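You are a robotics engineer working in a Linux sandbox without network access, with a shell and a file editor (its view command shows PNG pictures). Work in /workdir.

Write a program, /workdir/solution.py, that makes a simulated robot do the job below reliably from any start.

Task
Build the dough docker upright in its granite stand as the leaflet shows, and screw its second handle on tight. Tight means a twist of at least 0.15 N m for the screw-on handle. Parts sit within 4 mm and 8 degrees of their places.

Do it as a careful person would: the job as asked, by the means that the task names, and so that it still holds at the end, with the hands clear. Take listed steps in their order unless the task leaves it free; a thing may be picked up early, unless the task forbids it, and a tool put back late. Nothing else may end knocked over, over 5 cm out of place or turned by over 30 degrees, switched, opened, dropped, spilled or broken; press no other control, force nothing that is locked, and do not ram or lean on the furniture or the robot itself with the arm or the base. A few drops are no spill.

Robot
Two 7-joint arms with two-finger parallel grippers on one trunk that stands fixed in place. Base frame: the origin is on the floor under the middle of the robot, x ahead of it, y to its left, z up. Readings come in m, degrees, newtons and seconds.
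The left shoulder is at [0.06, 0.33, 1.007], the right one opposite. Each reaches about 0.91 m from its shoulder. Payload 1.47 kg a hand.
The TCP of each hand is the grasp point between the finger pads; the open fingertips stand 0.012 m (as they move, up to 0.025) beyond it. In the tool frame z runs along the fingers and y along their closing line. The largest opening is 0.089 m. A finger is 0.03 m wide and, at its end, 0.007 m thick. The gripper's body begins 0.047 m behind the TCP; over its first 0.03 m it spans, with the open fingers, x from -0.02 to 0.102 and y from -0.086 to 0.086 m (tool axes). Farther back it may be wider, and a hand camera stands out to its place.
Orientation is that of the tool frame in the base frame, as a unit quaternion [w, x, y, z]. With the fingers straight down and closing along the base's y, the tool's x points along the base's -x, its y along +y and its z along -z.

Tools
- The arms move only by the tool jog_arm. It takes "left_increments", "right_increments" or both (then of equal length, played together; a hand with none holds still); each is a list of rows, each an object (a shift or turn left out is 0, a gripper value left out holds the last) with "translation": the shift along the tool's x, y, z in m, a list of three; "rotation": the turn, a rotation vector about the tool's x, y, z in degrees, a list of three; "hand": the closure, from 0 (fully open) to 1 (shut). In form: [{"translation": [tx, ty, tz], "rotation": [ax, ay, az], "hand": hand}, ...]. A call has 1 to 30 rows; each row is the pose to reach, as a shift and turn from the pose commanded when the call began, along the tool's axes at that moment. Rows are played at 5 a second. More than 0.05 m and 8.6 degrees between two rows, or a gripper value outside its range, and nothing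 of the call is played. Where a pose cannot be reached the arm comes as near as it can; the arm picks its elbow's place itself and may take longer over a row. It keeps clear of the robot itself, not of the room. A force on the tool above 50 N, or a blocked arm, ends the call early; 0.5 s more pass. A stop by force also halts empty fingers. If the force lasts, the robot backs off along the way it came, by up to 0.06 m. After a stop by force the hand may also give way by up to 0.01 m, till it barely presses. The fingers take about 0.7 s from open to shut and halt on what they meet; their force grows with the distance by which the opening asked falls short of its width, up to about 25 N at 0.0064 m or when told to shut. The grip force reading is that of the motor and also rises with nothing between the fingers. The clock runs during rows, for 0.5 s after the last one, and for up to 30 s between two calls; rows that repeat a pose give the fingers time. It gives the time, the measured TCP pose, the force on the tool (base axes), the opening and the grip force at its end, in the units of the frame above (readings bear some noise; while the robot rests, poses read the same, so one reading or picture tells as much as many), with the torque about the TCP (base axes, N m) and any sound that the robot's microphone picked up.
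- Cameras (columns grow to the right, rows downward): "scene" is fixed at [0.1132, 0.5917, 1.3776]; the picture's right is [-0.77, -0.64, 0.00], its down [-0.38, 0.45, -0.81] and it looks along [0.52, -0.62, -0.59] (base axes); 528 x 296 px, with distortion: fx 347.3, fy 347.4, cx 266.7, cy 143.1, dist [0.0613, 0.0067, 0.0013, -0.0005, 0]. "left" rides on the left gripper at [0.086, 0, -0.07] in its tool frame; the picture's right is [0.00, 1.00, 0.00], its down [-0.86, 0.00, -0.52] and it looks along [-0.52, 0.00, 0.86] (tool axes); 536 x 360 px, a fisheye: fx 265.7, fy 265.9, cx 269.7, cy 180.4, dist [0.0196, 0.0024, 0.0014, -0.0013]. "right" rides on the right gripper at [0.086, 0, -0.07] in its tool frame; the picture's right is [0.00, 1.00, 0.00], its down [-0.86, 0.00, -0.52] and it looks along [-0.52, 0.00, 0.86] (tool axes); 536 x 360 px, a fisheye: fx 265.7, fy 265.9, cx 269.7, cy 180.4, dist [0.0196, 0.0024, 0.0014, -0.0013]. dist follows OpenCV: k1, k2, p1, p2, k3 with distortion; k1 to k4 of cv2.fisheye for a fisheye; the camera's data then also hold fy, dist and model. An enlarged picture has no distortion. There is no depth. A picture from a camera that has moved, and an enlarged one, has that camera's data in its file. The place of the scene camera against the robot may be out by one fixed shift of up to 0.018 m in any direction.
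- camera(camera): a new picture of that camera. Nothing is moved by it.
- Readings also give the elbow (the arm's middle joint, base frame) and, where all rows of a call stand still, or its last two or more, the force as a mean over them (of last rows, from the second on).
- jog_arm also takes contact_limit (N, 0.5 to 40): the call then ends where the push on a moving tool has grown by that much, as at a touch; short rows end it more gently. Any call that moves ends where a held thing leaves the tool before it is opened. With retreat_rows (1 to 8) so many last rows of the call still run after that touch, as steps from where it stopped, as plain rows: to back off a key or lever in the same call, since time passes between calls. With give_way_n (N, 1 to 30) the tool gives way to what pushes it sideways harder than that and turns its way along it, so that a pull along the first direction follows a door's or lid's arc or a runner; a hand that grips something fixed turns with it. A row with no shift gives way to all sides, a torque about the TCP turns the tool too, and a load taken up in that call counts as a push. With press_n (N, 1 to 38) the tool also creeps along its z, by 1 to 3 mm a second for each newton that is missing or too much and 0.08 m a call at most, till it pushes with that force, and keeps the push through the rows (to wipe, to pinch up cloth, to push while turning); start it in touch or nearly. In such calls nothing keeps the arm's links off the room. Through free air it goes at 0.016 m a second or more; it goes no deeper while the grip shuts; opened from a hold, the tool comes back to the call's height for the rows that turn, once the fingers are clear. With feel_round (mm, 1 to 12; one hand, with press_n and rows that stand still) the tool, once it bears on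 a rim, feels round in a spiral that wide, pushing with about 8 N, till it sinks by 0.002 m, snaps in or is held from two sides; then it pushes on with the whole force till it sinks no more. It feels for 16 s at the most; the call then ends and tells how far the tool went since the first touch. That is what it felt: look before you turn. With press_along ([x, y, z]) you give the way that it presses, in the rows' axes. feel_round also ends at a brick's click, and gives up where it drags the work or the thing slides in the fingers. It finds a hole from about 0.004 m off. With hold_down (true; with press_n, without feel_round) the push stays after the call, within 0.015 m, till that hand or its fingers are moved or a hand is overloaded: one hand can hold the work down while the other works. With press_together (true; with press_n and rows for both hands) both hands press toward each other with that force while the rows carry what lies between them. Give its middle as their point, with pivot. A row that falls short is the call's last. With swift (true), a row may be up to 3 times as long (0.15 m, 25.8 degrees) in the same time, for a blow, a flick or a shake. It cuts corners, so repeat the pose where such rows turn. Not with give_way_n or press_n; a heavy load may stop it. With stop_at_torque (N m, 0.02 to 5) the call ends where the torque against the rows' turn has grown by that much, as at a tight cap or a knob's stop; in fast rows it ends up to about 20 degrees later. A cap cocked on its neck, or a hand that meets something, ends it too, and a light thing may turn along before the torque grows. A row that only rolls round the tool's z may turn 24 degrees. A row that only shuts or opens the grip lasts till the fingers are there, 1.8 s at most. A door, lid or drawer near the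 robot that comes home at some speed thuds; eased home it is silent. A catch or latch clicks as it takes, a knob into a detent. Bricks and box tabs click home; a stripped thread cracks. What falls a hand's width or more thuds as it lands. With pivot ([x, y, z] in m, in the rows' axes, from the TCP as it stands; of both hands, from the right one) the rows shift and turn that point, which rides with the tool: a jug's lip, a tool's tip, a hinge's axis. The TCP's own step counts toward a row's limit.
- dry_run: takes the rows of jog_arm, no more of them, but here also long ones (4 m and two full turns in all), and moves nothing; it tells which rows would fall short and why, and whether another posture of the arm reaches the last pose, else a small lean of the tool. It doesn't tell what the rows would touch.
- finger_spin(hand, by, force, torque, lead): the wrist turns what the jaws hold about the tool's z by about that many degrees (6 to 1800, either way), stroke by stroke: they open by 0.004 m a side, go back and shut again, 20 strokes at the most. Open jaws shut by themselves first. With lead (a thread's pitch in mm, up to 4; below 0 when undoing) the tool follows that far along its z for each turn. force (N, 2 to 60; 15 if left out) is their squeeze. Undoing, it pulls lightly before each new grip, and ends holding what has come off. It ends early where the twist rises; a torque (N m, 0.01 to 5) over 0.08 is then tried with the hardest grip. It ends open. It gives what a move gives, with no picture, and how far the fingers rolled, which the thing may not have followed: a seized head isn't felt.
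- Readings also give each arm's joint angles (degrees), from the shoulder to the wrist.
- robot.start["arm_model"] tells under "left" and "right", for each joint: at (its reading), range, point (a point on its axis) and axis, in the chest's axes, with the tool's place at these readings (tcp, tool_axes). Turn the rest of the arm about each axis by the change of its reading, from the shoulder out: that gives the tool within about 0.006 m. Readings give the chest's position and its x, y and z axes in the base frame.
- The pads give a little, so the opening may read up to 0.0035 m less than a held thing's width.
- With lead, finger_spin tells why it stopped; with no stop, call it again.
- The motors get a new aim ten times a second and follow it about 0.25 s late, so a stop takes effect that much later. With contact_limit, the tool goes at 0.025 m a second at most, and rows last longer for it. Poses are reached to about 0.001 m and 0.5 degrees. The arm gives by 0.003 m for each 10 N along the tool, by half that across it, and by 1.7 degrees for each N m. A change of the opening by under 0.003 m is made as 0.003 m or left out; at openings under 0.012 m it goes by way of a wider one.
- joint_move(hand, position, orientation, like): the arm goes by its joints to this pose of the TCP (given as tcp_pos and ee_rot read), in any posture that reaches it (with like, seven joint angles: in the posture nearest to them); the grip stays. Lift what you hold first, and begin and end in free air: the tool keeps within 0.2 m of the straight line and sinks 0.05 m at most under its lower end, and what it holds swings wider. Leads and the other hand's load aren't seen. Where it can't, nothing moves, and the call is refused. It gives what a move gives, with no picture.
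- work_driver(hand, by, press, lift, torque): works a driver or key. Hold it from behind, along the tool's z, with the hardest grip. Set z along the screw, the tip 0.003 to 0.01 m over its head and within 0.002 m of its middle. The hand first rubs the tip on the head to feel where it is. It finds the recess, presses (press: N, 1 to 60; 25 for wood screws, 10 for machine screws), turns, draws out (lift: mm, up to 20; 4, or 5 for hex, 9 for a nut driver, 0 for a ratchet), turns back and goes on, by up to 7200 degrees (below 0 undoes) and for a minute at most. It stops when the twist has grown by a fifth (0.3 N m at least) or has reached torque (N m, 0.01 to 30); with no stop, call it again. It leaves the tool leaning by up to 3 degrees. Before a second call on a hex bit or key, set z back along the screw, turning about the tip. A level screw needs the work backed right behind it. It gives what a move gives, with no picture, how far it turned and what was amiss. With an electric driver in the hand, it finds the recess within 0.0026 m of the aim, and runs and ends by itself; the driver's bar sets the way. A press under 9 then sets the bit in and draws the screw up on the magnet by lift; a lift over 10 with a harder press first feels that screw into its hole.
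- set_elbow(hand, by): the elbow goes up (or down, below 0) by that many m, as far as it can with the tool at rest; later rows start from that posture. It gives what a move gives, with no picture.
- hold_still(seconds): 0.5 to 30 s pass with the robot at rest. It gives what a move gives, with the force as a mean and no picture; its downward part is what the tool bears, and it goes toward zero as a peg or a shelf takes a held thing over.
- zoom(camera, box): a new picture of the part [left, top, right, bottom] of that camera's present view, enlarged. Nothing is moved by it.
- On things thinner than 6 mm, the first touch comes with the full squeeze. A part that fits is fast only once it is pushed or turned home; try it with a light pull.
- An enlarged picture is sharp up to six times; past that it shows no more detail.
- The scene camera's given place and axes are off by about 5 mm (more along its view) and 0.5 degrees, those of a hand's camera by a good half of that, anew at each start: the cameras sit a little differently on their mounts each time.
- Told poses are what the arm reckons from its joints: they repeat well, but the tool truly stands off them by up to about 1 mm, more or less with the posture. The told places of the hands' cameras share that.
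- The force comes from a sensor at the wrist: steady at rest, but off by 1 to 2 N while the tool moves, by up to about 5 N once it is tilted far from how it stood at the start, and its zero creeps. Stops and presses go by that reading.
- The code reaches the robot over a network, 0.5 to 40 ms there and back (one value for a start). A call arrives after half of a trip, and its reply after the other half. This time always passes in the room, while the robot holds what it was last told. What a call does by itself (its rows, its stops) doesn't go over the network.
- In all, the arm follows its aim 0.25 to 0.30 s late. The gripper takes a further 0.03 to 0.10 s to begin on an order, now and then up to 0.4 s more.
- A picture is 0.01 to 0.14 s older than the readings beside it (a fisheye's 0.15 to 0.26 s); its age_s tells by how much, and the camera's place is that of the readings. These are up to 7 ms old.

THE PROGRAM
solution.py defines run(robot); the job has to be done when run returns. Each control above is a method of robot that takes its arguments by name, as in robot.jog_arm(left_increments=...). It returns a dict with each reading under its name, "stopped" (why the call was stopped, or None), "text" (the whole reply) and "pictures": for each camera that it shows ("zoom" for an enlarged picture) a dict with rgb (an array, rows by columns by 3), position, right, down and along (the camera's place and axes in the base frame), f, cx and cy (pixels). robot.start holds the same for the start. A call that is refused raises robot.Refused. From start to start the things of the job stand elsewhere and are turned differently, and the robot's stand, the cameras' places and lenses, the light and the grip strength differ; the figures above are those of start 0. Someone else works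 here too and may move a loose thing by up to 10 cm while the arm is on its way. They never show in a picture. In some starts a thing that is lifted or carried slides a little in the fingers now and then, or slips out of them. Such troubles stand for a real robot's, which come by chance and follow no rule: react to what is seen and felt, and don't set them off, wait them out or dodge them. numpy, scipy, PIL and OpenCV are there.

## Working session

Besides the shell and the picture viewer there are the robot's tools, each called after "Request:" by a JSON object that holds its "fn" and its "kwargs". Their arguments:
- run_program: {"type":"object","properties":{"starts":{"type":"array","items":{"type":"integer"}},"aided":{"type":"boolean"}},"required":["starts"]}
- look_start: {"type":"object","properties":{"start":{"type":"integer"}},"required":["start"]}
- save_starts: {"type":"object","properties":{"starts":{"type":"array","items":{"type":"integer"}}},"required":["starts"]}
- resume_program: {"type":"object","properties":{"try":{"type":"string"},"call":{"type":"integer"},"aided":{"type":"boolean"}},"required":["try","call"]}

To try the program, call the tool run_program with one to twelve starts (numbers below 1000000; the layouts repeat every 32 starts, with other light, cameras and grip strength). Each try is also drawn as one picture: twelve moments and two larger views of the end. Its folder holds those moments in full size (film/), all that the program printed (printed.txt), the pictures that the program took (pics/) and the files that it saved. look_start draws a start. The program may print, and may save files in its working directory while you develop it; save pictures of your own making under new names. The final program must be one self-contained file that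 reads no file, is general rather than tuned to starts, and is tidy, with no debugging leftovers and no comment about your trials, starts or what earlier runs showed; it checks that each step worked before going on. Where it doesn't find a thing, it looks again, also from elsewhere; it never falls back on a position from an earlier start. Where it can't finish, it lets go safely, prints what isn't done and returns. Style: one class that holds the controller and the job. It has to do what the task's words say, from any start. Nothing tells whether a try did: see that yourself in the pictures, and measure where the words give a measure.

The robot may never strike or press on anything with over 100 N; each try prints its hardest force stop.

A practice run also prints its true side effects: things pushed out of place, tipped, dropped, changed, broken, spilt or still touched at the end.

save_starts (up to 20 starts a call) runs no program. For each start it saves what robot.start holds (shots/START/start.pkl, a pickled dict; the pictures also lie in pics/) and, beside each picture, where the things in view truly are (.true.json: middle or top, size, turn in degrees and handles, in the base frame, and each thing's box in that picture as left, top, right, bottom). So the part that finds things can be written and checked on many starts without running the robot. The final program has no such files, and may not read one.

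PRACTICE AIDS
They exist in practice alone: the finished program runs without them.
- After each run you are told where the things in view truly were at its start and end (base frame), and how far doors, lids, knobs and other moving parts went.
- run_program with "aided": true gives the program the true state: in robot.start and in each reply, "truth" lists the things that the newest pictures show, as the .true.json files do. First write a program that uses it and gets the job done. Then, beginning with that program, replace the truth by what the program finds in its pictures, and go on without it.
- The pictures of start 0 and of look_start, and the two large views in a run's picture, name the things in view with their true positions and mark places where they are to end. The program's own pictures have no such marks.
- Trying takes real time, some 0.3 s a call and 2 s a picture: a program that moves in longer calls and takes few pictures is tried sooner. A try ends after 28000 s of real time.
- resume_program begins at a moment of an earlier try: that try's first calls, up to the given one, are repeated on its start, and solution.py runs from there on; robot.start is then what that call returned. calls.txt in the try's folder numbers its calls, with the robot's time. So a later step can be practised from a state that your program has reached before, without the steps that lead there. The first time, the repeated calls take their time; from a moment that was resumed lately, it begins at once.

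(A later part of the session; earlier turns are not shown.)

```bash
cd /workdir; sed -n 60,130p runs/017_start13/log.txt | cut -c1-260; echo ......; sed -n 432,442p runs/017_start13/log.txt | cut -c1-300;  echo ......; sed -n 513,531p runs/017_start13/log.txt | cut -c1-260
```

```text
    cpu scene_in 20.0
34 joint_move l {'like': [-6.64, -26.36, -0.0, 121.57, 1.83, 69.89, -7.07]} t 52.8 [0.4599, 0.3726, 1.1198] q [-6, -26, -1, 122, 2, 70, -7] w 0.0888 F [-0.2, 0.0, 0.0] Tz -0.01 
35 jog_arm r {'n': 1, 'hand': 0.0} t 53.6 [0.4596, -0.37, 1.1201] q [-6, -26, -1, 122, 2, 70, -7] w 0.0888 F [0.0, -0.2, 0.0] Tz 0.0 
36 joint_move r {'like': [13.86, 14.5, -0.0, 109.0, -66.46, 35.39, 93.61]} t 56.9 [0.699, -0.2483, 0.9913] q [11, 15, 3, 109, -67, 36, 94] w 0.0888 F [0.0, -0.2, 0.1] Tz 0.02 
37 hold_still r {} t 57.9 [0.6989, -0.2486, 0.9914] q [11, 15, 3, 109, -67, 36, 94] w 0.0888 F [0.0, -0.18, -0.04] Tz 0.01 
38 zoom right {'box': [190, 66, 344, 221]}
    best_fit axle [ 0.7997 -0.3072  0.8448] sup 0.64 tilt 0.2 hd 33.3 ERR [ 0.7 -0.2 -0.2] T0 Y119.0
    settled axle [ 0.7997 -0.3071  0.8452] sup 0.61 tilt 0.0 hd 31.6 ERR [ 0.7 -0.1  0.2] T0 Y119.0
  > plan_pick axle right cost 0.15 tilt 25 at [-0.0032  0.0019  0.193 ] cpu 3.4
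39 jog_arm r {'n': 1, 'hand': 0.0} t 62.2 [0.6989, -0.2486, 0.9914] q [11, 15, 3, 109, -67, 36, 94] w 0.0888 F [-0.1, -0.2, -0.1] Tz 0.02 
40 joint_move r {'like': [1.78, 29.72, 0.0, 82.28, -0.12, 43.0, 0.28]} t 65.2 [0.7708, -0.3083, 0.9879] q [1, 30, 0, 82, 0, 43, 0] w 0.0888 F [-0.1, 0.0, -0.2] Tz 0.0 
41 hold_still r {} t 66.2 [0.7706, -0.3079, 0.9877] q [1, 30, 0, 82, 0, 43, 0] w 0.0888 F [-0.23, -0.03, -0.23] Tz -0.01 
42 zoom right {'box': [216, 126, 316, 226]}
    best_fit axle [ 0.7986 -0.307   0.8468] sup 0.58 tilt 0.1 hd 31.8 ERR [-0.4  0.   1.8] T0 Y119.0
    settled axle [ 0.7985 -0.3069  0.8453] sup 0.58 tilt 0.0 hd 31.4 ERR [-0.5  0.1  0.3] T0 Y119.0
43 jog_arm r {'n': 1, 'hand': 0.59} t 67.9 [0.7706, -0.3079, 0.9877] q [1, 30, 0, 82, 0, 43, 0] w 0.0364 F [-0.2, 0.1, -0.2] Tz -0.01 
44 jog_arm r {'n': 1} t 69.5 [0.7822, -0.3075, 0.9612] q [2, 33, 0, 81, 0, 40, 1] w 0.0364 F [-0.1, 0.1, 0.0] Tz -0.01 
45 jog_arm r {'contact_limit': 5, 'n': 8} t 71.7 [0.7948, -0.3077, 0.9345] q [2, 38, 0, 79, 0, 39, 1] w 0.0364 F [0.1, -0.1, 0.0] Tz 0.01 
46 jog_arm r {'n': 1, 'hand': 1.0} t 73.7 [0.7953, -0.3073, 0.9337] q [2, 38, 0, 78, 0, 39, 1] w 0.01 F [-0.2, 0.0, 0.0] Tz 0.0 
47 jog_arm r {'n': 2} t 74.6 [0.786, -0.3077, 0.992] q [2, 33, 0, 76, 0, 46, 1] w 0.01 F [0.4, -0.1, -1.9] Tz 0.01 
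  > plan_delivery final True cost 0.09 place [ 0.6421 -0.0375  0.7473] q [ 19.  14.   0. 103.  23.  47. -57.] cpu 0.1
48 joint_move r {'like': [19.23, 14.21, 0.0, 102.57, 23.49, 46.87, -56.78]} t 77.5 [0.6198, -0.0806, 0.987] q [19, 14, 0, 103, 24, 47, -57] w 0.01 F [-0.1, -0.2, -1.5] Tz 0.0 
49 hold_still r {} t 78.5 [0.62, -0.0806, 0.9875] q [19, 14, 0, 103, 23, 47, -57] w 0.01 F [-0.07, -0.19, -1.7] Tz -0.01 
50 zoom right {'box': [133, 59, 399, 325]}
    in_fingers axle [ 0.6216 -0.0777  0.8984] sup 0.65 tilt 0.3 hd 92.3 ERR [-0.4 -0.7 -0.6] T0 Y-180.0
    best_fit granite stand [ 0.6424 -0.0378  0.7618] sup 0.82 tilt 0.0 hd 92.4 ERR [1.4 0.2 0.8] T0 Y93.0
51 jog_arm r {'n': 2} t 79.6 [0.6412, -0.0398, 0.9877] q [21, 21, 1, 94, 21, 48, -52] w 0.01 F [-0.2, -0.1, -1.7] Tz -0.01 
52 jog_arm r {'contact_limit': 5, 'n': 13} t 83.3 [0.6415, -0.0401, 0.9416] q [21, 23, 2, 98, 23, 42, -55] w 0.01 F [-0.2, 0.1, 0.0] Tz -0.01 STOP stopped in row 13 (right hand): the force on the tool changed by as much as was asked; the commanded pose now lie
53 jog_arm r {'n': 1, 'hand': 0.59} t 84.5 [0.6408, -0.0408, 0.9417] q [20, 23, 2, 98, 23, 42, -55] w 0.0364 F [-0.1, -0.1, -0.1] Tz -0.01 
54 jog_arm r {'n': 3} t 85.6 [0.6294, -0.063, 0.996] q [19, 17, 2, 98, 22, 49, -54] w 0.0364 F [-0.1, -0.3, -0.3] Tz -0.01 
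55 hold_still r {} t 86.6 [0.6297, -0.0628, 0.9957] q [19, 17, 2, 98, 22, 49, -54] w 0.0364 F [0.02, -0.18, -0.19] Tz 0.0 
56 zoom right {'box': [216, 128, 316, 228]}
    best_fit axle [ 0.6413 -0.0388  0.8532] sup 0.61 tilt 0.1 hd 91.7 ERR [ 0.3 -0.8  0.2] T0 Y-178.0
  > add_next ======== built 1 setbacks 0 cpu 26.9
57 joint_move r {'like': [-6.67, -26.42, -0.0, 121.62, 1.83, 69.9, -7.05]} t 89.9 [0.4601, -0.369, 1.1196] q [-6, -26, 0, 122, 2, 70, -7] w 0.036 F [-0.2, -0.1, -0.1] Tz 0.0 
58 jog_arm l {'n': 1, 'hand': 0.0} t 91.4 [0.4601, 0.3702, 1.1195] q [-6, -26, -1, 122, 1, 70, -7] w 0.0888 F [-0.1, -0.4, -0.2] Tz 0.02 
59 joint_move l {'like': [-3.99, 30.19, 0.0, 95.11, 1.63, 39.74, -5.13]} t 93.7 [0.7125, 0.3727, 0.8797] q [-4, 30, 0, 95, 1, 40, -5] w 0.0888 F [-0.1, -0.3, -0.5] Tz 0.01 
60 hold_still l {} t 94.7 [0.713, 0.3726, 0.8804] q [-4, 30, 0, 95, 1, 40, -5] w 0.0888 F [0.09, -0.16, -0.16] Tz 0.0 
61 zoom left {'box': [211, 121, 325, 235]}
    best_fit spiked wheel [0.7146 0.3724 0.753 ] sup 0.88 tilt 0.1 hd 3.6 ERR [-0.4  0.4  1. ] T0 Y34.0
    settled spiked wheel [0.7145 0.3724 0.7525] sup 0.87 tilt 0.0 hd 3.6 ERR [-0.5  0.4  0.5] T0 Y34.0
  > plan_pick spiked wheel left cost 0.98 tilt 15 at [-0.0003 -0.0003  0.0264] cpu 0.8
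62 jog_arm l {'n': 1, 'hand': 0.0} t 96.4 [0.713, 0.3726, 0.8805] q [-4, 30, 0, 95, 1, 40, -5] w 0.0888 F [0.0, -0.2, -0.1] Tz 0.01 
63 joint_move l {'like': [0.14, 35.44, 0.0, 93.38, -16.75, 42.39, 60.25]} t 98.9 [0.7037, 0.3608, 0.8318] q [1, 35, -1, 94, -16, 42, 60] w 0.0888 F [-0.4, -0.5, -0.2] Tz 0.01 
64 hold_still l {} t 99.9 [0.7038, 0.3606, 0.8322] q [1, 35, -1, 94, -16, 42, 60] w 0.0888 F [0.01, -0.34, -0.21] Tz 0.01 
65 zoom left {'box': [202, 111, 334, 243]}
    best_fit spiked wheel [0.7143 0.3726 0.7524] sup 0.88 tilt 0.3 hd 3.5 ERR [-0.7  0.6  0.4] T0 Y34.0
    settled spiked wheel [0.7144 0.3726 0.7525] sup 0.88 tilt 0.0 hd 3.5 ERR [-0.6  0.6  0.5] T0 Y34.0
66 jog_arm l {'n': 1, 'hand': 0.21} t 101.2 [0.7038, 0.3606, 0.8322] q [1, 35, -1, 94, -16, 42, 60] w 0.0699 F [0.1, -0.3, -0.2] Tz 0.01 
67 jog_arm l {'n': 2} t 102.1 [0.7093, 0.366, 0.8041] q [1, 39, -2, 92, -16, 39, 60] w 0.0699 F [-0.3, 0.1, 0.2] Tz -0.02 
68 jog_arm l {'contact_limit': 5, 'n': 8} t 104.3 [0.714, 0.3718, 0.7743] q [0, 43, -2, 91, -16, 37, 60] w 0.0699 F [0.1, -0.4, -0.1] Tz 0.01 
69 jog_arm l {'n': 1, 'hand': 1.0} t 106.0 [0.714, 0.3717, 0.7744] q [0, 43, -2, 91, -16, 37, 60] w 0.0543 F [0.0, -0.5, -0.1] Tz 0.01 
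70 jog_arm l {'n': 2} t 107.0 [0.71, 0.3685, 0.8332] q [0, 36, -1, 92, -15, 43, 58] w 0.0543 F [-0.2, -0.2, -0.7] Tz 0.0 
  > plan_delivery final True cost 0.02 place [ 0.6424 -0.0379  0.8993] q [ 31.  22.   0.  87.   4.  56. -14.] cpu 0.2
71 joint_move l {'like': [30.62, 22.14, 0.0, 87.4, 3.75, 55.88, -13.66]} t 110.0 [0.6086, -0.0074, 0.9977] q [30, 22, 1, 87, 3, 56, -14] w 0.0543 F [0.1, -0.6, -0.5] Tz 0.01 
72 hold_still l {} t 111.0 [0.6088, -0.0071, 0.9972] q [30, 22, 1, 87, 3, 56, -13] w 0.0543 F [0.04, -0.26, -0.29] Tz 0.01 
73 zoom left {'box': [167, 109, 370, 312]}
    in_fingers spiked wheel [ 0.6096 -0.008   0.9753] sup 0.70 tilt 0.4 hd -87.6 ERR [-0.4 -0.   0.3] T0 Y-58.0
    best_fit axle's stud [ 0.641  -0.0385  0.9495] sup 0.43 tilt 0.0 hd 92.4 
74 jog_arm l {'n': 2} t 112.1 [0.6398, -0.0375, 0.9982] q [31, 32, 1, 73, 2, 60, -12] w 0.0543 F [-0.2, 0.0, 0.1] Tz 0.01 
75 jog_arm l {'contact_limit': 4, 'n': 19} t 116.5 [0.6406, -0.0378, 0.9259] q [31, 34, 1, 81, 2, 50, -12] w 0.0543 F [0.0, -0.6, -0.4] Tz 0.02 
76 jog_arm l {'n': 1, 'hand': 0.21} t 117.5 [0.6406, -0.0378, 0.9258] q [31, 34, 1, 81, 2, 50, -12] w 0.0699 F [0.0, -0.5, -0.3] Tz 0.01 
77 jog_arm l {'n': 3} t 118.6 [0.6283, -0.0264, 0.9831] q [30, 28, 1, 81, 2, 56, -12] w 0.0699 F [0.3, -0.4, -0.5] Tz 0.0 
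78 hold_still l {} t 119.6 [0.6285, -0.0267, 0.9832] q [30, 28, 1, 81, 2, 56, -12] w 0.0699 F [0.05, -0.34, -0.42] Tz 0.01 
79 zoom left {'box': [215, 102, 324, 210]}
    best_fit spiked wheel [ 0.6419 -0.0382  0.8277] sup 0.68 tilt 0.2 hd 94.2 ERR [-0.1  0.8  0.7] T0 Y-56.0
  > add_next ======== built 2 setbacks 0 cpu 3.7
80 joint_move l {'like': [-6.64, -26.36, -0.0, 121.57, 1.83, 69.89, -7.07]} t 122.0 [0.4599, 0.3703, 1.1206] q [-6, -26, 0, 122, 2, 70, -7] w 0.0699 F [-0.3, -0.2, 0.2] Tz 0.01 
81 jog_arm r {'n': 1, 'hand': 0.0} t 124.0 [0.46, -0.3695, 1.1197] q [-6, -26, -1, 122, 2, 70, -7] w 0.0888 F [0.1, -0.1, 0.0] Tz -0.01 
82 joint_move r {'like': [16.28, 19.57, 0.0, 113.18, -17.65, 38.09, 59.38]} t 126.5 [0.6145, -0.1976, 0.8607] q [17, 20, -1, 113, -17, 38, 59] w 0.0888 F [-0.1, -0.3, -0.4] Tz 0.01 
83 hold_still r {} t 127.5 [0.6139, -0.1971, 0.8613] q [17, 20, -1, 113, -17, 38, 59] w 0.0888 F [-0.01, -0.15, -0.13] Tz -0.01 
......
287 hold_still l {} t 430.1 [0.4342, 0.4314, 0.8318] q [-11, -1, -11, 143, 22, 42, -113] w 0.0888 F [-0.03, -0.44, -0.17] Tz 0.01 
288 zoom left {'box': [203, 112, 334, 243]}
    best_fit spiked wheel [0.4385 0.4158 0.7524] sup 0.88 tilt 0.2 hd 0.8 ERR [-0.5 -0.2  0.4] T0 Y1.0
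    settled spiked wheel [0.4385 0.4158 0.7525] sup 0.88 tilt 0.0 hd 0.8 ERR [-0.5 -0.2  0.5] T0 Y1.0
289 jog_arm l {'n': 1, 'hand': 0.21} t 431.2 [0.4341, 0.4315, 0.8319] q [-11, -1, -11, 143, 22, 42, -113] w 0.0699 F [0.0, -0.4, -0.2] Tz 0.02 
290 jog_arm l {'n': 2} t 432.1 [0.4362, 0.4238, 0.8033] q [-10, 4, -10, 144, 26, 37, -115] w 0.0699 F [0.0, -0.2, -0.1] Tz 0.02 
291 jog_arm l {'contact_limit': 5, 'n': 8} t 434.3 [0.4386, 0.416, 0.7743] q [-9, 8, -8, 144, 31, 32, -119] w 0.0699 F [0.1, -0.3, 0.0] Tz 0.01 
292 jog_arm l {'n': 1, 'hand': 1.0} t 436.0 [0.4386, 0.416, 0.7743] q [-9, 8, -8, 144, 31, 32, -119] w 0.0543 F [0.1, -0.3, 0.2] Tz 0.01 
293 jog_arm l {'n': 2} t 437.2 [0.4369, 0.4214, 0.8344] q [-10, -1, -10, 143, 22, 42, -111] w 0.0312 F [0.1, -0.4, -0.1] Tz 0.0 STOP stopped in row 2 (left hand): the held thing left the tool; the commanded pose is now the measured one
PRINT spiked wheel: it left the fingers
294 jog_arm l {'n': 1, 'hand': np.float64(0.47)} t 438.4 [0.4369, 0.4214, 0.8343] q [-10, -1, -10, 143, 22, 42, -111] w 0.0472 F [0.1, -0.3, -0.1] Tz 0.0 
......
341 jog_arm r {'n': 1, 'hand': 0.0} t 511.3 [0.624, -0.0425, 0.9825] q [27, 20, 1, 93, -5, 52, 14] w 0.0888 F [0.0, -0.3, 0.3] Tz 0.0 
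342 joint_move r {'like': [23.12, 0.74, 0.0, 137.19, 0.0, 42.07, -6.85]} t 513.6 [0.4453, -0.1651, 0.8501] q [21, 1, 2, 137, 0, 42, -7] w 0.0888 F [0.1, -0.2, 0.4] Tz -0.01 
343 hold_still r {} t 514.6 [0.4455, -0.1648, 0.85] q [21, 1, 2, 137, 0, 42, -7] w 0.0888 F [0.02, -0.23, 0.34] Tz -0.01 
344 zoom right {'box': [215, 138, 315, 238]}
    best_fit red spacer [ 0.4225 -0.1787  0.745 ] sup 0.68 tilt 0.7 hd -0.0 ERR [0.5 0.3 1. ] T0 Y127.0
    settled red spacer [ 0.4223 -0.1788  0.7445] sup 0.69 tilt 0.0 hd -0.0 ERR [0.3 0.2 0.5] T0 Y127.0
  > plan_pick red spacer right cost 1.38 tilt 15 at [ 0.0003 -0.0012  0.0292] cpu 1.7
345 jog_arm r {'n': 1, 'hand': 0.0} t 517.2 [0.4455, -0.1649, 0.85] q [21, 1, 2, 137, 0, 42, -7] w 0.0888 F [0.1, -0.2, 0.3] Tz -0.01 
346 joint_move r {'like': [14.33, -0.42, 0.0, 143.7, 24.06, 39.4, -109.66]} t 520.5 [0.427, -0.1955, 0.8273] q [16, 0, -1, 144, 24, 39, -110] w 0.0888 F [0.1, -0.4, 0.3] Tz -0.01 
347 hold_still r {} t 521.5 [0.4266, -0.1946, 0.8272] q [16, 0, -1, 144, 24, 39, -110] w 0.0888 F [0.12, -0.36, 0.32] Tz -0.01 
348 zoom right {'box': [214, 130, 314, 230]}
    best_fit red spacer [ 0.4223 -0.1786  0.7455] sup 0.79 tilt 0.5 hd -0.1 ERR [0.3 0.4 1.5] T0 Y127.0
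    settled red spacer [ 0.4223 -0.1788  0.7445] sup 0.77 tilt 0.0 hd -0.1 ERR [0.3 0.2 0.5] T0 Y127.0
349 jog_arm r {'n': 1, 'hand': 0.5} t 522.8 [0.4266, -0.1947, 0.8272] q [16, 0, -1, 144, 24, 39, -110] w 0.0439 F [0.1, -0.4, 0.5] Tz -0.02 
350 jog_arm r {'n': 2} t 523.8 [0.4246, -0.1875, 0.7982] q [16, 4, 0, 144, 28, 34, -112] w 0.0439 F [0.0, -0.4, 0.3] Tz -0.01 
351 jog_arm r {'contact_limit': 5, 'n': 8} t 525.9 [0.423, -0.1798, 0.7693] q [17, 9, 1, 144, 31, 29, -115] w 0.0439 F [-0.1, -0.5, 0.5] Tz -0.02 
352 jog_arm r {'n': 1, 'hand': 1.0} t 527.1 [0.4228, -0.1801, 0.7691] q [17, 9, 1, 144, 31, 29, -115] w 0.0 F [0.0, -0.3, 0.6] Tz -0.01 
PRINT red spacer: the fingers didn't close on it
353 jog_arm r {'n': 1, 'hand': np.float64(0.82)} t 528.0 [0.4228, -0.1801, 0.7691] q [17, 9, 1, 144, 31, 29, -115] w 0.016 F [-0.1, -0.4, 0.5] Tz -0.01 
```

```bash
cd /workdir; python tools/lk.py 17 stud; grep -E "stud|in_fingers" runs/017_start13/log.txt | cut -c1-200
```

```text
    in_fingers axle [ 0.6216 -0.0777  0.8984] sup 0.65 tilt 0.3 hd 92.3 ERR [-0.4 -0.7 -0.6] T0 Y-180.0
    in_fingers spiked wheel [ 0.6096 -0.008   0.9753] sup 0.70 tilt 0.4 hd -87.6 ERR [-0.4 -0.   0.3] T0 Y-58.0
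    best_fit axle's stud [ 0.641  -0.0385  0.9495] sup 0.43 tilt 0.0 hd 92.4 
    in_fingers red spacer [ 0.6028 -0.063   0.9769] sup 0.77 tilt 1.0 hd 77.6 ERR [-0.2 -0.  -0.1] T2 Y56.0
    best_fit axle's stud [ 0.641  -0.0387  0.9495] sup 0.53 tilt 0.0 hd 92.4 
    in_fingers spiked wheel [ 0.6075 -0.0078  0.9761] sup 0.68 tilt 0.4 hd -87.7 ERR [-0.5  0.2  0.1] T0 Y-148.0
    best_fit axle's stud [ 0.6413 -0.0376  0.9495] sup 0.32 tilt 0.0 hd 92.4 
    in_fingers red spacer [ 0.6029 -0.0621  0.9757] sup 0.82 tilt 0.9 hd -57.3 ERR [-0.1 -0.1  0.7] T0 Y-40.0
    best_fit axle's stud [ 0.6414 -0.0386  0.9494] sup 0.57 tilt 0.0 hd 92.4 
    in_fingers spiked wheel [ 0.6087 -0.0075  0.9744] sup 0.66 tilt 0.6 hd -87.2 ERR [-0.3  0.5 -0.6] T0 Y33.0
    best_fit axle's stud [ 0.6411 -0.038   0.9486] sup 0.43 tilt 0.1 hd 2.4 
    in_fingers red spacer [ 0.6037 -0.0625  0.9751] sup 0.79 tilt 1.4 hd 47.1 ERR [-0.3 -0.5  0.1] T2 Y151.0
    best_fit axle's stud [ 0.6413 -0.0388  0.9486] sup 0.55 tilt 0.1 hd 2.4 
    in_fingers spiked wheel [ 0.6083 -0.0089  0.9748] sup 0.66 tilt 0.4 hd -177.6 ERR [ 0.3  0.1 -0.2] T1 Y-28.0
    best_fit axle's stud [ 0.6405 -0.0378  0.9486] sup 0.42 tilt 0.1 hd 2.4 
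    in_fingers red spacer [ 0.6041 -0.0616  0.9741] sup 0.81 tilt 0.9 hd 92.5 ERR [ 0.1 -0.6  0.1] T1 Y170.0
    best_fit axle's stud [ 0.6406 -0.0391  0.9486] sup 0.62 tilt 0.1 hd 2.4 
    in_fingers spiked wheel [ 0.5994 -0.0507  0.9738] sup 0.73 tilt 0.7 hd -177.7 ERR [0.4 0.3 1.8] T1 Y-88.0
    best_fit axle's stud [ 0.6404 -0.0385  0.9483] sup 0.58 tilt 0.0 hd 2.4 
    in_fingers red spacer [ 0.6022 -0.0642  0.9734] sup 0.80 tilt 1.0 hd 17.3 ERR [-0.8 -0.2 -0.6] T0 Y-165.0
    best_fit axle's stud [ 0.6407 -0.0389  0.9483] sup 0.59 tilt 0.0 hd 2.4 
    in_fingers spiked wheel [ 0.6079 -0.0088  0.9748] sup 0.68 tilt 0.6 hd 32.3 ERR [-0.1  0.2 -0.2] T0 Y32.0
    best_fit axle's stud [ 0.641  -0.038   0.9482] sup 0.40 tilt 0.0 hd 2.4 
    in_fingers red spacer [ 0.6046 -0.0617  0.9748] sup 0.81 tilt 0.7 hd -72.1 ERR [-0.4 -0.7 -0.2] T0 Y51.0
    best_fit axle's stud [ 0.6405 -0.0388  0.9484] sup 0.60 tilt 0.0 hd 2.6 
    in_fingers spiked wheel [ 0.5976 -0.0527  0.9744] sup 0.73 tilt 1.0 hd -177.1 ERR [0.6 0.3 1.4] T1 Y3.0
    best_fit axle's stud [ 0.6405 -0.0388  0.9483] sup 0.52 tilt 0.0 hd 2.6 
    in_fingers steel collar [ 0.602  -0.063   0.9792] sup 0.68 tilt 9.1 hd 122.4 ERR [-2.  -1.  -0.8] T11 Y25.0
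    best_fit axle's stud [ 0.6404 -0.0386  0.9483] sup 0.58 tilt 0.0 hd 2.6 
    in_fingers screw-on handle [0.4989 0.0622 0.8327] sup 0.80 tilt 0.7 hd 30.8 
    in_fingers screw-on handle [ 0.5954 -0.0413  1.0046] sup 0.66 tilt 1.4 hd 3.0 
    best_fit axle's stud [ 0.6387 -0.0378  0.9483] sup 0.30 tilt 0.1 hd 2.6 
PRINT screw-on handle: the axle's stud isn't where it was seen
    in_fingers screw-on handle [ 0.5944 -0.0408  1.0007] sup 0.81 tilt 0.8 hd 2.9 
    best_fit axle's stud [ 0.6396 -0.038   0.9483] sup 0.39 tilt 0.0 hd 2.6 
    in_fingers screw-on handle [ 0.5972 -0.0437  1.0168] sup 0.60 tilt 5.6 hd 3.6 
    best_fit axle's stud [ 0.6339 -0.043   0.9483] sup 0.35 tilt 0.0 hd 2.6 
```

View /workdir/out/m.png

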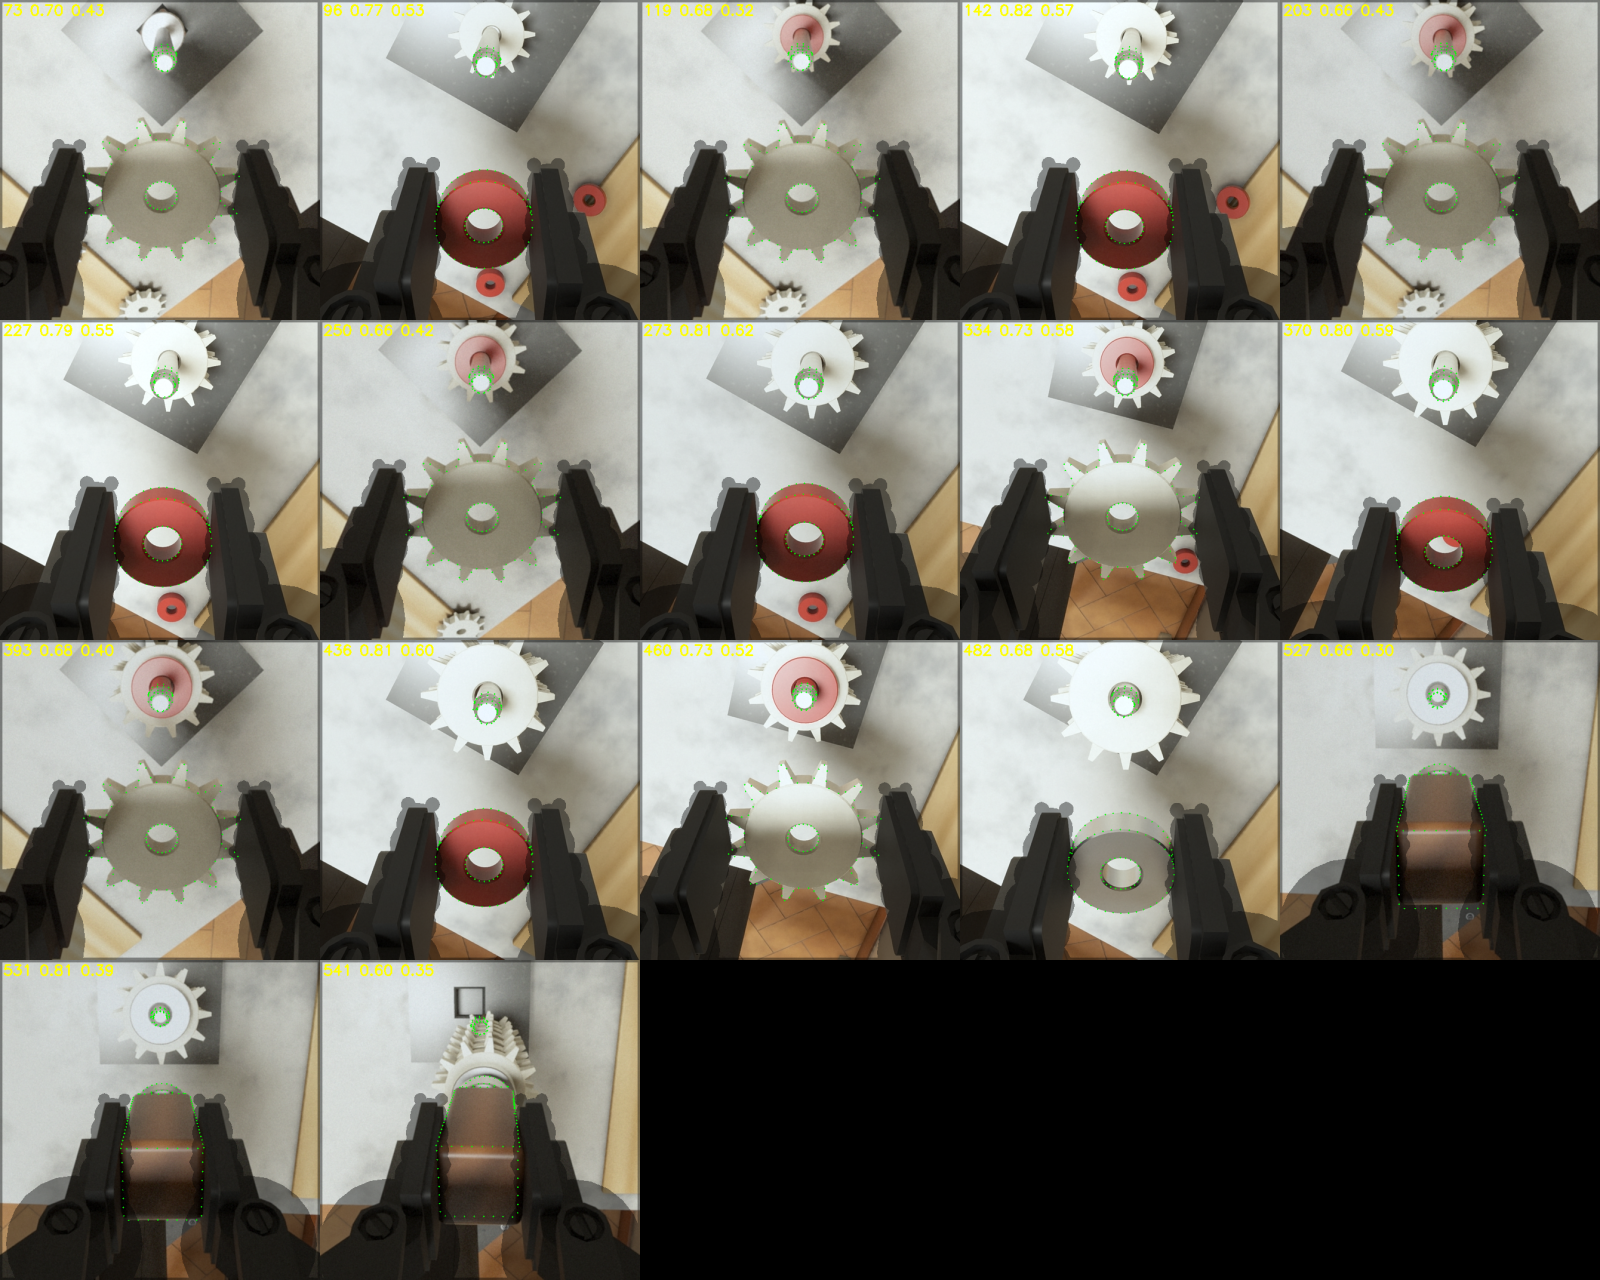

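```bash
cd /workdir; sed -n 728,810p runs/017_start13/log.txt | cut -c1-330
```

```text
489 jog_arm r {'n': 1, 'hand': 0.0} t 724.2 [0.638, -0.0423, 1.0296] q [25, 31, 2, 66, 0, 78, -6] w 0.0884 F [-0.2, -0.4, 0.3] Tz -0.01 
490 joint_move r {'like': [5.66, 21.09, -0.0, 105.75, -2.36, 38.25, 7.35]} t 727.0 [0.6696, -0.2734, 0.8995] q [6, 21, 0, 106, -2, 38, 7] w 0.0884 F [-0.3, -0.3, 0.6] Tz 0.0 
491 hold_still r {} t 728.0 [0.6696, -0.2734, 0.8995] q [6, 21, 0, 106, -2, 38, 7] w 0.0884 F [-0.23, -0.35, 0.55] Tz -0.01 
492 zoom right {'box': [184, 104, 322, 242]}
    best_fit screw-on handle [ 0.6753 -0.2636  0.761 ] sup 0.66 tilt 88.9 hd 115.6 
    settled screw-on handle [ 0.6757 -0.2634  0.7622] sup 0.62 tilt 87.9 hd 107.2 
  > plan_pick screw-on handle right cost 2.36 tilt 70 at [-0.0186  0.      0.0638] cpu 9.5
493 jog_arm r {'n': 1, 'hand': 0.0} t 738.5 [0.6696, -0.2733, 0.8995] q [6, 21, 0, 106, -2, 38, 7] w 0.0884 F [-0.3, -0.4, 0.6] Tz 0.0 
494 joint_move r {'like': [14.42, 55.77, -0.0, 53.15, -13.08, 83.75, -49.79]} t 741.7 [0.6962, -0.222, 0.8387] q [14, 56, 1, 52, -14, 84, -50] w 0.0884 F [-0.3, -0.5, 0.7] Tz -0.01 
495 hold_still r {} t 742.7 [0.696, -0.2218, 0.8387] q [14, 56, 1, 52, -14, 84, -50] w 0.0884 F [-0.3, -0.5, 0.62] Tz 0.0 
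496 zoom right {'box': [196, 123, 334, 261]}
    best_fit screw-on handle [ 0.6739 -0.2656  0.7602] sup 0.66 tilt 91.4 hd -167.9 
    settled screw-on handle [ 0.6747 -0.2638  0.7615] sup 0.58 tilt 90.9 hd 179.3 
497 jog_arm r {'n': 1, 'hand': 0.48} t 744.1 [0.696, -0.2218, 0.8387] q [14, 56, 1, 52, -14, 84, -50] w 0.0468 F [-0.3, -0.6, 0.6] Tz -0.01 
498 jog_arm r {'n': 2} t 745.0 [0.6924, -0.2278, 0.8081] q [15, 59, 0, 53, -15, 83, -49] w 0.0468 F [-0.3, -0.5, 0.8] Tz -0.01 
499 jog_arm r {'contact_limit': 5, 'n': 8} t 747.3 [0.687, -0.238, 0.7794] q [14, 58, 0, 59, -16, 78, -48] w 0.0468 F [-0.3, -0.6, 0.6] Tz -0.01 
500 jog_arm r {'n': 1, 'hand': 1.0} t 748.5 [0.6869, -0.2379, 0.7791] q [14, 58, 0, 59, -16, 78, -48] w 0.026 F [-0.3, -0.6, 0.6] Tz -0.01 
501 jog_arm r {'n': 2} t 749.5 [0.6898, -0.2306, 0.839] q [14, 56, 0, 53, -15, 86, -50] w 0.026 F [-0.4, -0.6, -0.3] Tz -0.01 
  > plan_delivery final False cost 0.88 place [0.4998 0.0633 0.74  ] q [ 52.  37.   0. 138.  23. -66.  -2.] cpu 0.4
502 joint_move r {'like': [24.97, -15.65, -0.0, 118.0, 0.01, 62.64, -0.01]} t 753.1 [0.4772, -0.1364, 1.087] q [24, -16, 1, 118, 0, 63, 0] w 0.026 F [-0.3, -0.6, -0.2] Tz -0.01 
503 joint_move r {'like': [52.28, 37.3, 0.0, 137.81, 23.09, -65.67, -1.8]} t 757.0 [0.4843, 0.0538, 0.8607] q [52, 38, 1, 138, 23, -66, -2] w 0.026 F [-0.1, -0.7, -0.4] Tz 0.07 
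504 hold_still r {} t 758.0 [0.4843, 0.0538, 0.8611] q [52, 37, 1, 138, 23, -66, -2] w 0.026 F [-0.27, -0.61, -0.33] Tz 0.05 
505 zoom right {'box': [188, 181, 334, 328]}
    in_fingers screw-on handle [0.4989 0.0622 0.8327] sup 0.80 tilt 0.7 hd 30.8 
506 jog_arm r {'n': 1} t 758.9 [0.4847, 0.0553, 0.8619] q [52, 37, 1, 137, 25, -65, -3] w 0.026 F [-0.2, -0.7, -0.3] Tz 0.06 
507 jog_arm r {'contact_limit': 2.5, 'n': 16} t 762.9 [0.485, 0.0551, 0.8032] q [52, 49, 1, 132, 23, -71, 0] w 0.026 F [-0.2, -0.6, 0.4] Tz 0.06 STOP stopped in row 16 (right hand): the force on the tool changed by as much as was asked; the commanded pose now lies on the row's line, as far along as the tool got
508 jog_arm r {'n': 1, 'hand': 0.48} t 763.9 [0.485, 0.0551, 0.8032] q [52, 49, 1, 132, 23, -71, 0] w 0.046 F [-0.3, -0.7, 0.6] Tz 0.06 
509 jog_arm r {'n': 3} t 765.2 [0.4357, 0.0278, 0.8236] q [53, 43, 3, 144, 26, -77, 1] w 0.046 F [-0.2, -0.4, 0.4] Tz 0.04 
510 joint_move r {'like': [4.97, -6.28, -0.0, 139.53, 0.01, 31.74, -0.01]} t 769.3 [0.5189, -0.2894, 0.9068] q [10, -6, -5, 139, -1, 32, 1] w 0.046 F [-0.2, -0.6, 0.7] Tz 0.02 
511 joint_move r {'like': [-6.67, -26.42, -0.0, 121.62, 1.83, 69.9, -7.05]} t 770.8 [0.46, -0.3702, 1.1199] q [-6, -26, 0, 122, 2, 70, -7] w 0.046 F [-0.2, -0.5, 0.6] Tz 0.0 
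512 jog_arm l {'n': 1, 'hand': 0.0} t 771.6 [0.4601, 0.3698, 1.1202] q [-6, -26, -1, 121, 1, 70, -7] w 0.0888 F [0.2, 0.1, -0.2] Tz 0.0 
513 joint_move l {'like': [29.04, 5.42, -0.0, 127.32, 13.42, 35.05, -41.17]} t 773.5 [0.4983, 0.0657, 0.8941] q [23, 6, 6, 127, 12, 35, -40] w 0.0888 F [0.5, -0.3, -0.3] Tz -0.01 
514 hold_still l {} t 774.5 [0.4988, 0.0654, 0.895] q [23, 5, 6, 127, 12, 35, -40] w 0.0888 F [0.27, -0.07, -0.33] Tz 0.01 
515 zoom left {'box': [217, 132, 320, 235]}
    best_fit screw-on handle [0.499  0.0637 0.7728] sup 0.54 tilt 0.3 hd 30.0 
    settled screw-on handle [0.4996 0.0631 0.775 ] sup 0.49 tilt 0.0 hd 30.3 
  > plan_pick screw-on handle left cost 0.26 tilt 20 at [-0.003   0.      0.0653] cpu 1.8
516 jog_arm l {'n': 1, 'hand': 0.0} t 777.1 [0.4988, 0.0654, 0.8949] q [23, 5, 6, 127, 12, 35, -40] w 0.0888 F [0.3, 0.0, -0.3] Tz 0.0 
517 joint_move l {'like': [39.46, 10.73, 0.0, 124.93, -29.28, 40.98, 91.48]} t 781.0 [0.4788, 0.0514, 0.8617] q [42, 11, -3, 125, -29, 41, 91] w 0.0888 F [0.2, -0.3, -0.1] Tz 0.02 
518 hold_still l {} t 782.0 [0.4795, 0.0511, 0.8622] q [42, 11, -3, 125, -29, 41, 91] w 0.0888 F [0.2, -0.13, -0.33] Tz 0.02 
519 zoom left {'box': [217, 128, 319, 230]}
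    best_fit screw-on handle [0.5    0.0631 0.778 ] sup 0.61 tilt 1.3 hd 30.0 
    settled screw-on handle [0.4994 0.0631 0.775 ] sup 0.52 tilt 0.0 hd 29.2 
520 jog_arm l {'n': 1, 'hand': 0.48} t 783.3 [0.4795, 0.0511, 0.8623] q [42, 11, -3, 125, -29, 41, 91] w 0.0464 F [0.3, -0.2, -0.4] Tz 0.02 
521 jog_arm l {'n': 1} t 784.2 [0.4879, 0.0567, 0.833] q [41, 14, -4, 126, -31, 36, 91] w 0.0464 F [0.1, 0.0, -0.3] Tz 0.01 
522 jog_arm l {'contact_limit': 5, 'n': 8} t 786.3 [0.4978, 0.0613, 0.8052] q [38, 19, -2, 125, -34, 33, 94] w 0.0464 F [0.2, -0.1, -0.3] Tz 0.02 
523 jog_arm l {'n': 1, 'hand': 1.0} t 787.5 [0.4969, 0.0612, 0.8051] q [38, 19, -2, 125, -34, 33, 94] w 0.026 F [-0.1, -0.2, -0.2] Tz 0.03 
524 jog_arm l {'n': 2} t 788.5 [0.4905, 0.0588, 0.8646] q [38, 11, 0, 124, -29, 40, 89] w 0.026 F [0.4, -0.1, -0.7] Tz 0.02 
  > plan_delivery final True cost 0.08 place [ 0.6404 -0.0386  0.9581] q [ 39.  22.  -0.  82. -15.  62.  47.] cpu 0.2
525 joint_move l {'like': [39.0, 22.32, -0.0, 81.82, -14.95, 61.52, 47.16]} t 790.7 [0.5926, -0.0415, 1.0348] q [38, 22, 1, 82, -15, 61, 48] w 0.026 F [0.3, 0.0, -1.1] Tz 0.01 
526 hold_still l {} t 791.7 [0.5927, -0.041, 1.0354] q [38, 22, 1, 82, -15, 61, 48] w 0.026 F [0.1, 0.09, -0.88] Tz 0.0 
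527 zoom left {'box': [169, 110, 370, 311]}
    in_fingers screw-on handle [ 0.5954 -0.0413  1.0046] sup 0.66 tilt 1.4 hd 3.0 
    best_fit axle's stud [ 0.6387 -0.0378  0.9483] sup 0.30 tilt 0.1 hd 2.6 
PRINT screw-on handle: the axle's stud isn't where it was seen
528 jog_arm l {'n': 2} t 793.0 [0.5852, -0.0409, 1.0952] q [39, 22, 1, 73, -15, 71, 46] w 0.026 F [0.1, -0.2, -0.4] Tz 0.02 
  > plan_delivery final True cost 0.08 place [ 0.6404 -0.0386  0.9581] q [ 39.  23.  -0.  81. -13.  63.  46.] cpu 0.2
529 joint_move l {'like': [38.54, 22.87, -0.0, 80.6, -13.44, 62.54, 45.86]} t 795.0 [0.5935, -0.0401, 1.0366] q [38, 23, 1, 81, -14, 63, 46] w 0.026 F [-0.3, -0.5, -1.1] Tz 0.04 
530 hold_still l {} t 796.0 [0.594, -0.0406, 1.0361] q [38, 23, 1, 80, -14, 63, 46] w 0.026 F [0.16, -0.32, -0.9] Tz 0.04 
531 zoom left {'box': [165, 108, 371, 314]}
    in_fingers screw-on handle [ 0.5944 -0.0408  1.0007] sup 0.81 tilt 0.8 hd 2.9 
    best_fit axle's stud [ 0.6396 -0.038   0.9483] sup 0.39 tilt 0.0 hd 2.6 
532 jog_arm l {'n': 2} t 797.1 [0.6397, -0.038, 1.0405] q [35, 33, 1, 65, -12, 69, 42] w 0.026 F [0.4, -0.5, -0.9] Tz 0.03 
533 hold_still l {} t 798.1 [0.6393, -0.0379, 1.0405] q [35, 32, 1, 65, -12, 68, 42] w 0.026 F [0.19, -0.23, -0.84] Tz 0.02 
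534 jog_arm l {'contact_limit': 3, 'n': 5} t 799.7 [0.6397, -0.0383, 1.0239] q [35, 32, 1, 68, -13, 66, 42] w 0.026 F [-0.1, 0.0, 1.4] Tz 0.03 
535 jog_arm l {'press_n': 5, 'press_along': [-0.31, -0.0, 0.95], 'n': 12} t 802.7 [0.64, -0.0374, 1.0237] q [14, 40, 24, 58, 0, 74, -56] w 0.026 F [0.1, 0.6, 3.9] Tz 0.04 
536 jog_arm l {'n': 1} t 803.4 [0.6395, -0.0376, 1.0237] q [14, 40, 24, 58, 0, 74, -56] w 0.026 F [0.8, 0.4, 0.4] Tz 0.04 
537 hold_still l {} t 804.4 [0.6393, -0.0379, 1.0239] q [14, 40, 24, 58, 0, 74, -56] w 0.026 F [0.8, 0.31, 0.16] Tz 0.03 
PRINT screw-on handle: the thread didn't take
538 jog_arm l {'n': 2} t 805.4 [0.6403, -0.0316, 1.0843] q [17, 45, 23, 39, -2, 88, -55] w 0.026 F [0.1, 0.3, -4.6] Tz 0.02 
  > plan_delivery final True cost 0.08 place [ 0.6396 -0.038   0.9581] q [ 38.  24.  -0.  78. -13.  65.  45.] cpu 0.3
539 joint_move l {'like': [38.32, 23.62, -0.0, 78.46, -12.62, 64.53, 44.68]} t 809.3 [0.5956, -0.042, 1.0569] q [38, 22, 1, 78, -13, 64, 45] w 0.0264 F [0.0, -1.8, 11.9] Tz -0.01 
540 hold_still l {} t 810.3 [0.5956, -0.042, 1.0569] q [38, 22, 1, 78, -13, 64, 45] w 0.0264 F [0.01, -1.73, 12.12] Tz 0.0 
541 zoom left {'box': [169, 111, 368, 311]}
    in_fingers screw-on handle [ 0.5972 -0.0437  1.0168] sup 0.60 tilt 5.6 hd 3.6 
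    best_fit axle's stud [ 0.6339 -0.043   0.9483] sup 0.35 tilt 0.0 hd 2.6 
542 jog_arm l {'n': 2} t 811.5 [0.6339, -0.0476, 1.0566] q [36, 36, 1, 56, -11, 76, 40] w 0.0264 F [-0.5, -2.2, 7.5] Tz 0.02 
PRINT screw-on handle: the arm was held up
543 jog_arm l {'n': 2} t 813.2 [0.63, -0.0462, 1.1058] q [38, 44, 0, 34, -12, 91, 37] w 0.026 F [0.3, -0.1, -3.6] Tz 0.02 
PRINT Not done: the screw-on handle can't be put in place
544 joint_move l {'like': [-6.64, -26.36, -0.0, 121.57, 1.83, 69.89, -7.07]} t 817.3 [0.4608, 0.3696, 1.1196] q [-6, -26, 0, 121, 1, 70, -7] w 0.026 F [0.3, 0.0, -4.3] Tz 0.01 
```

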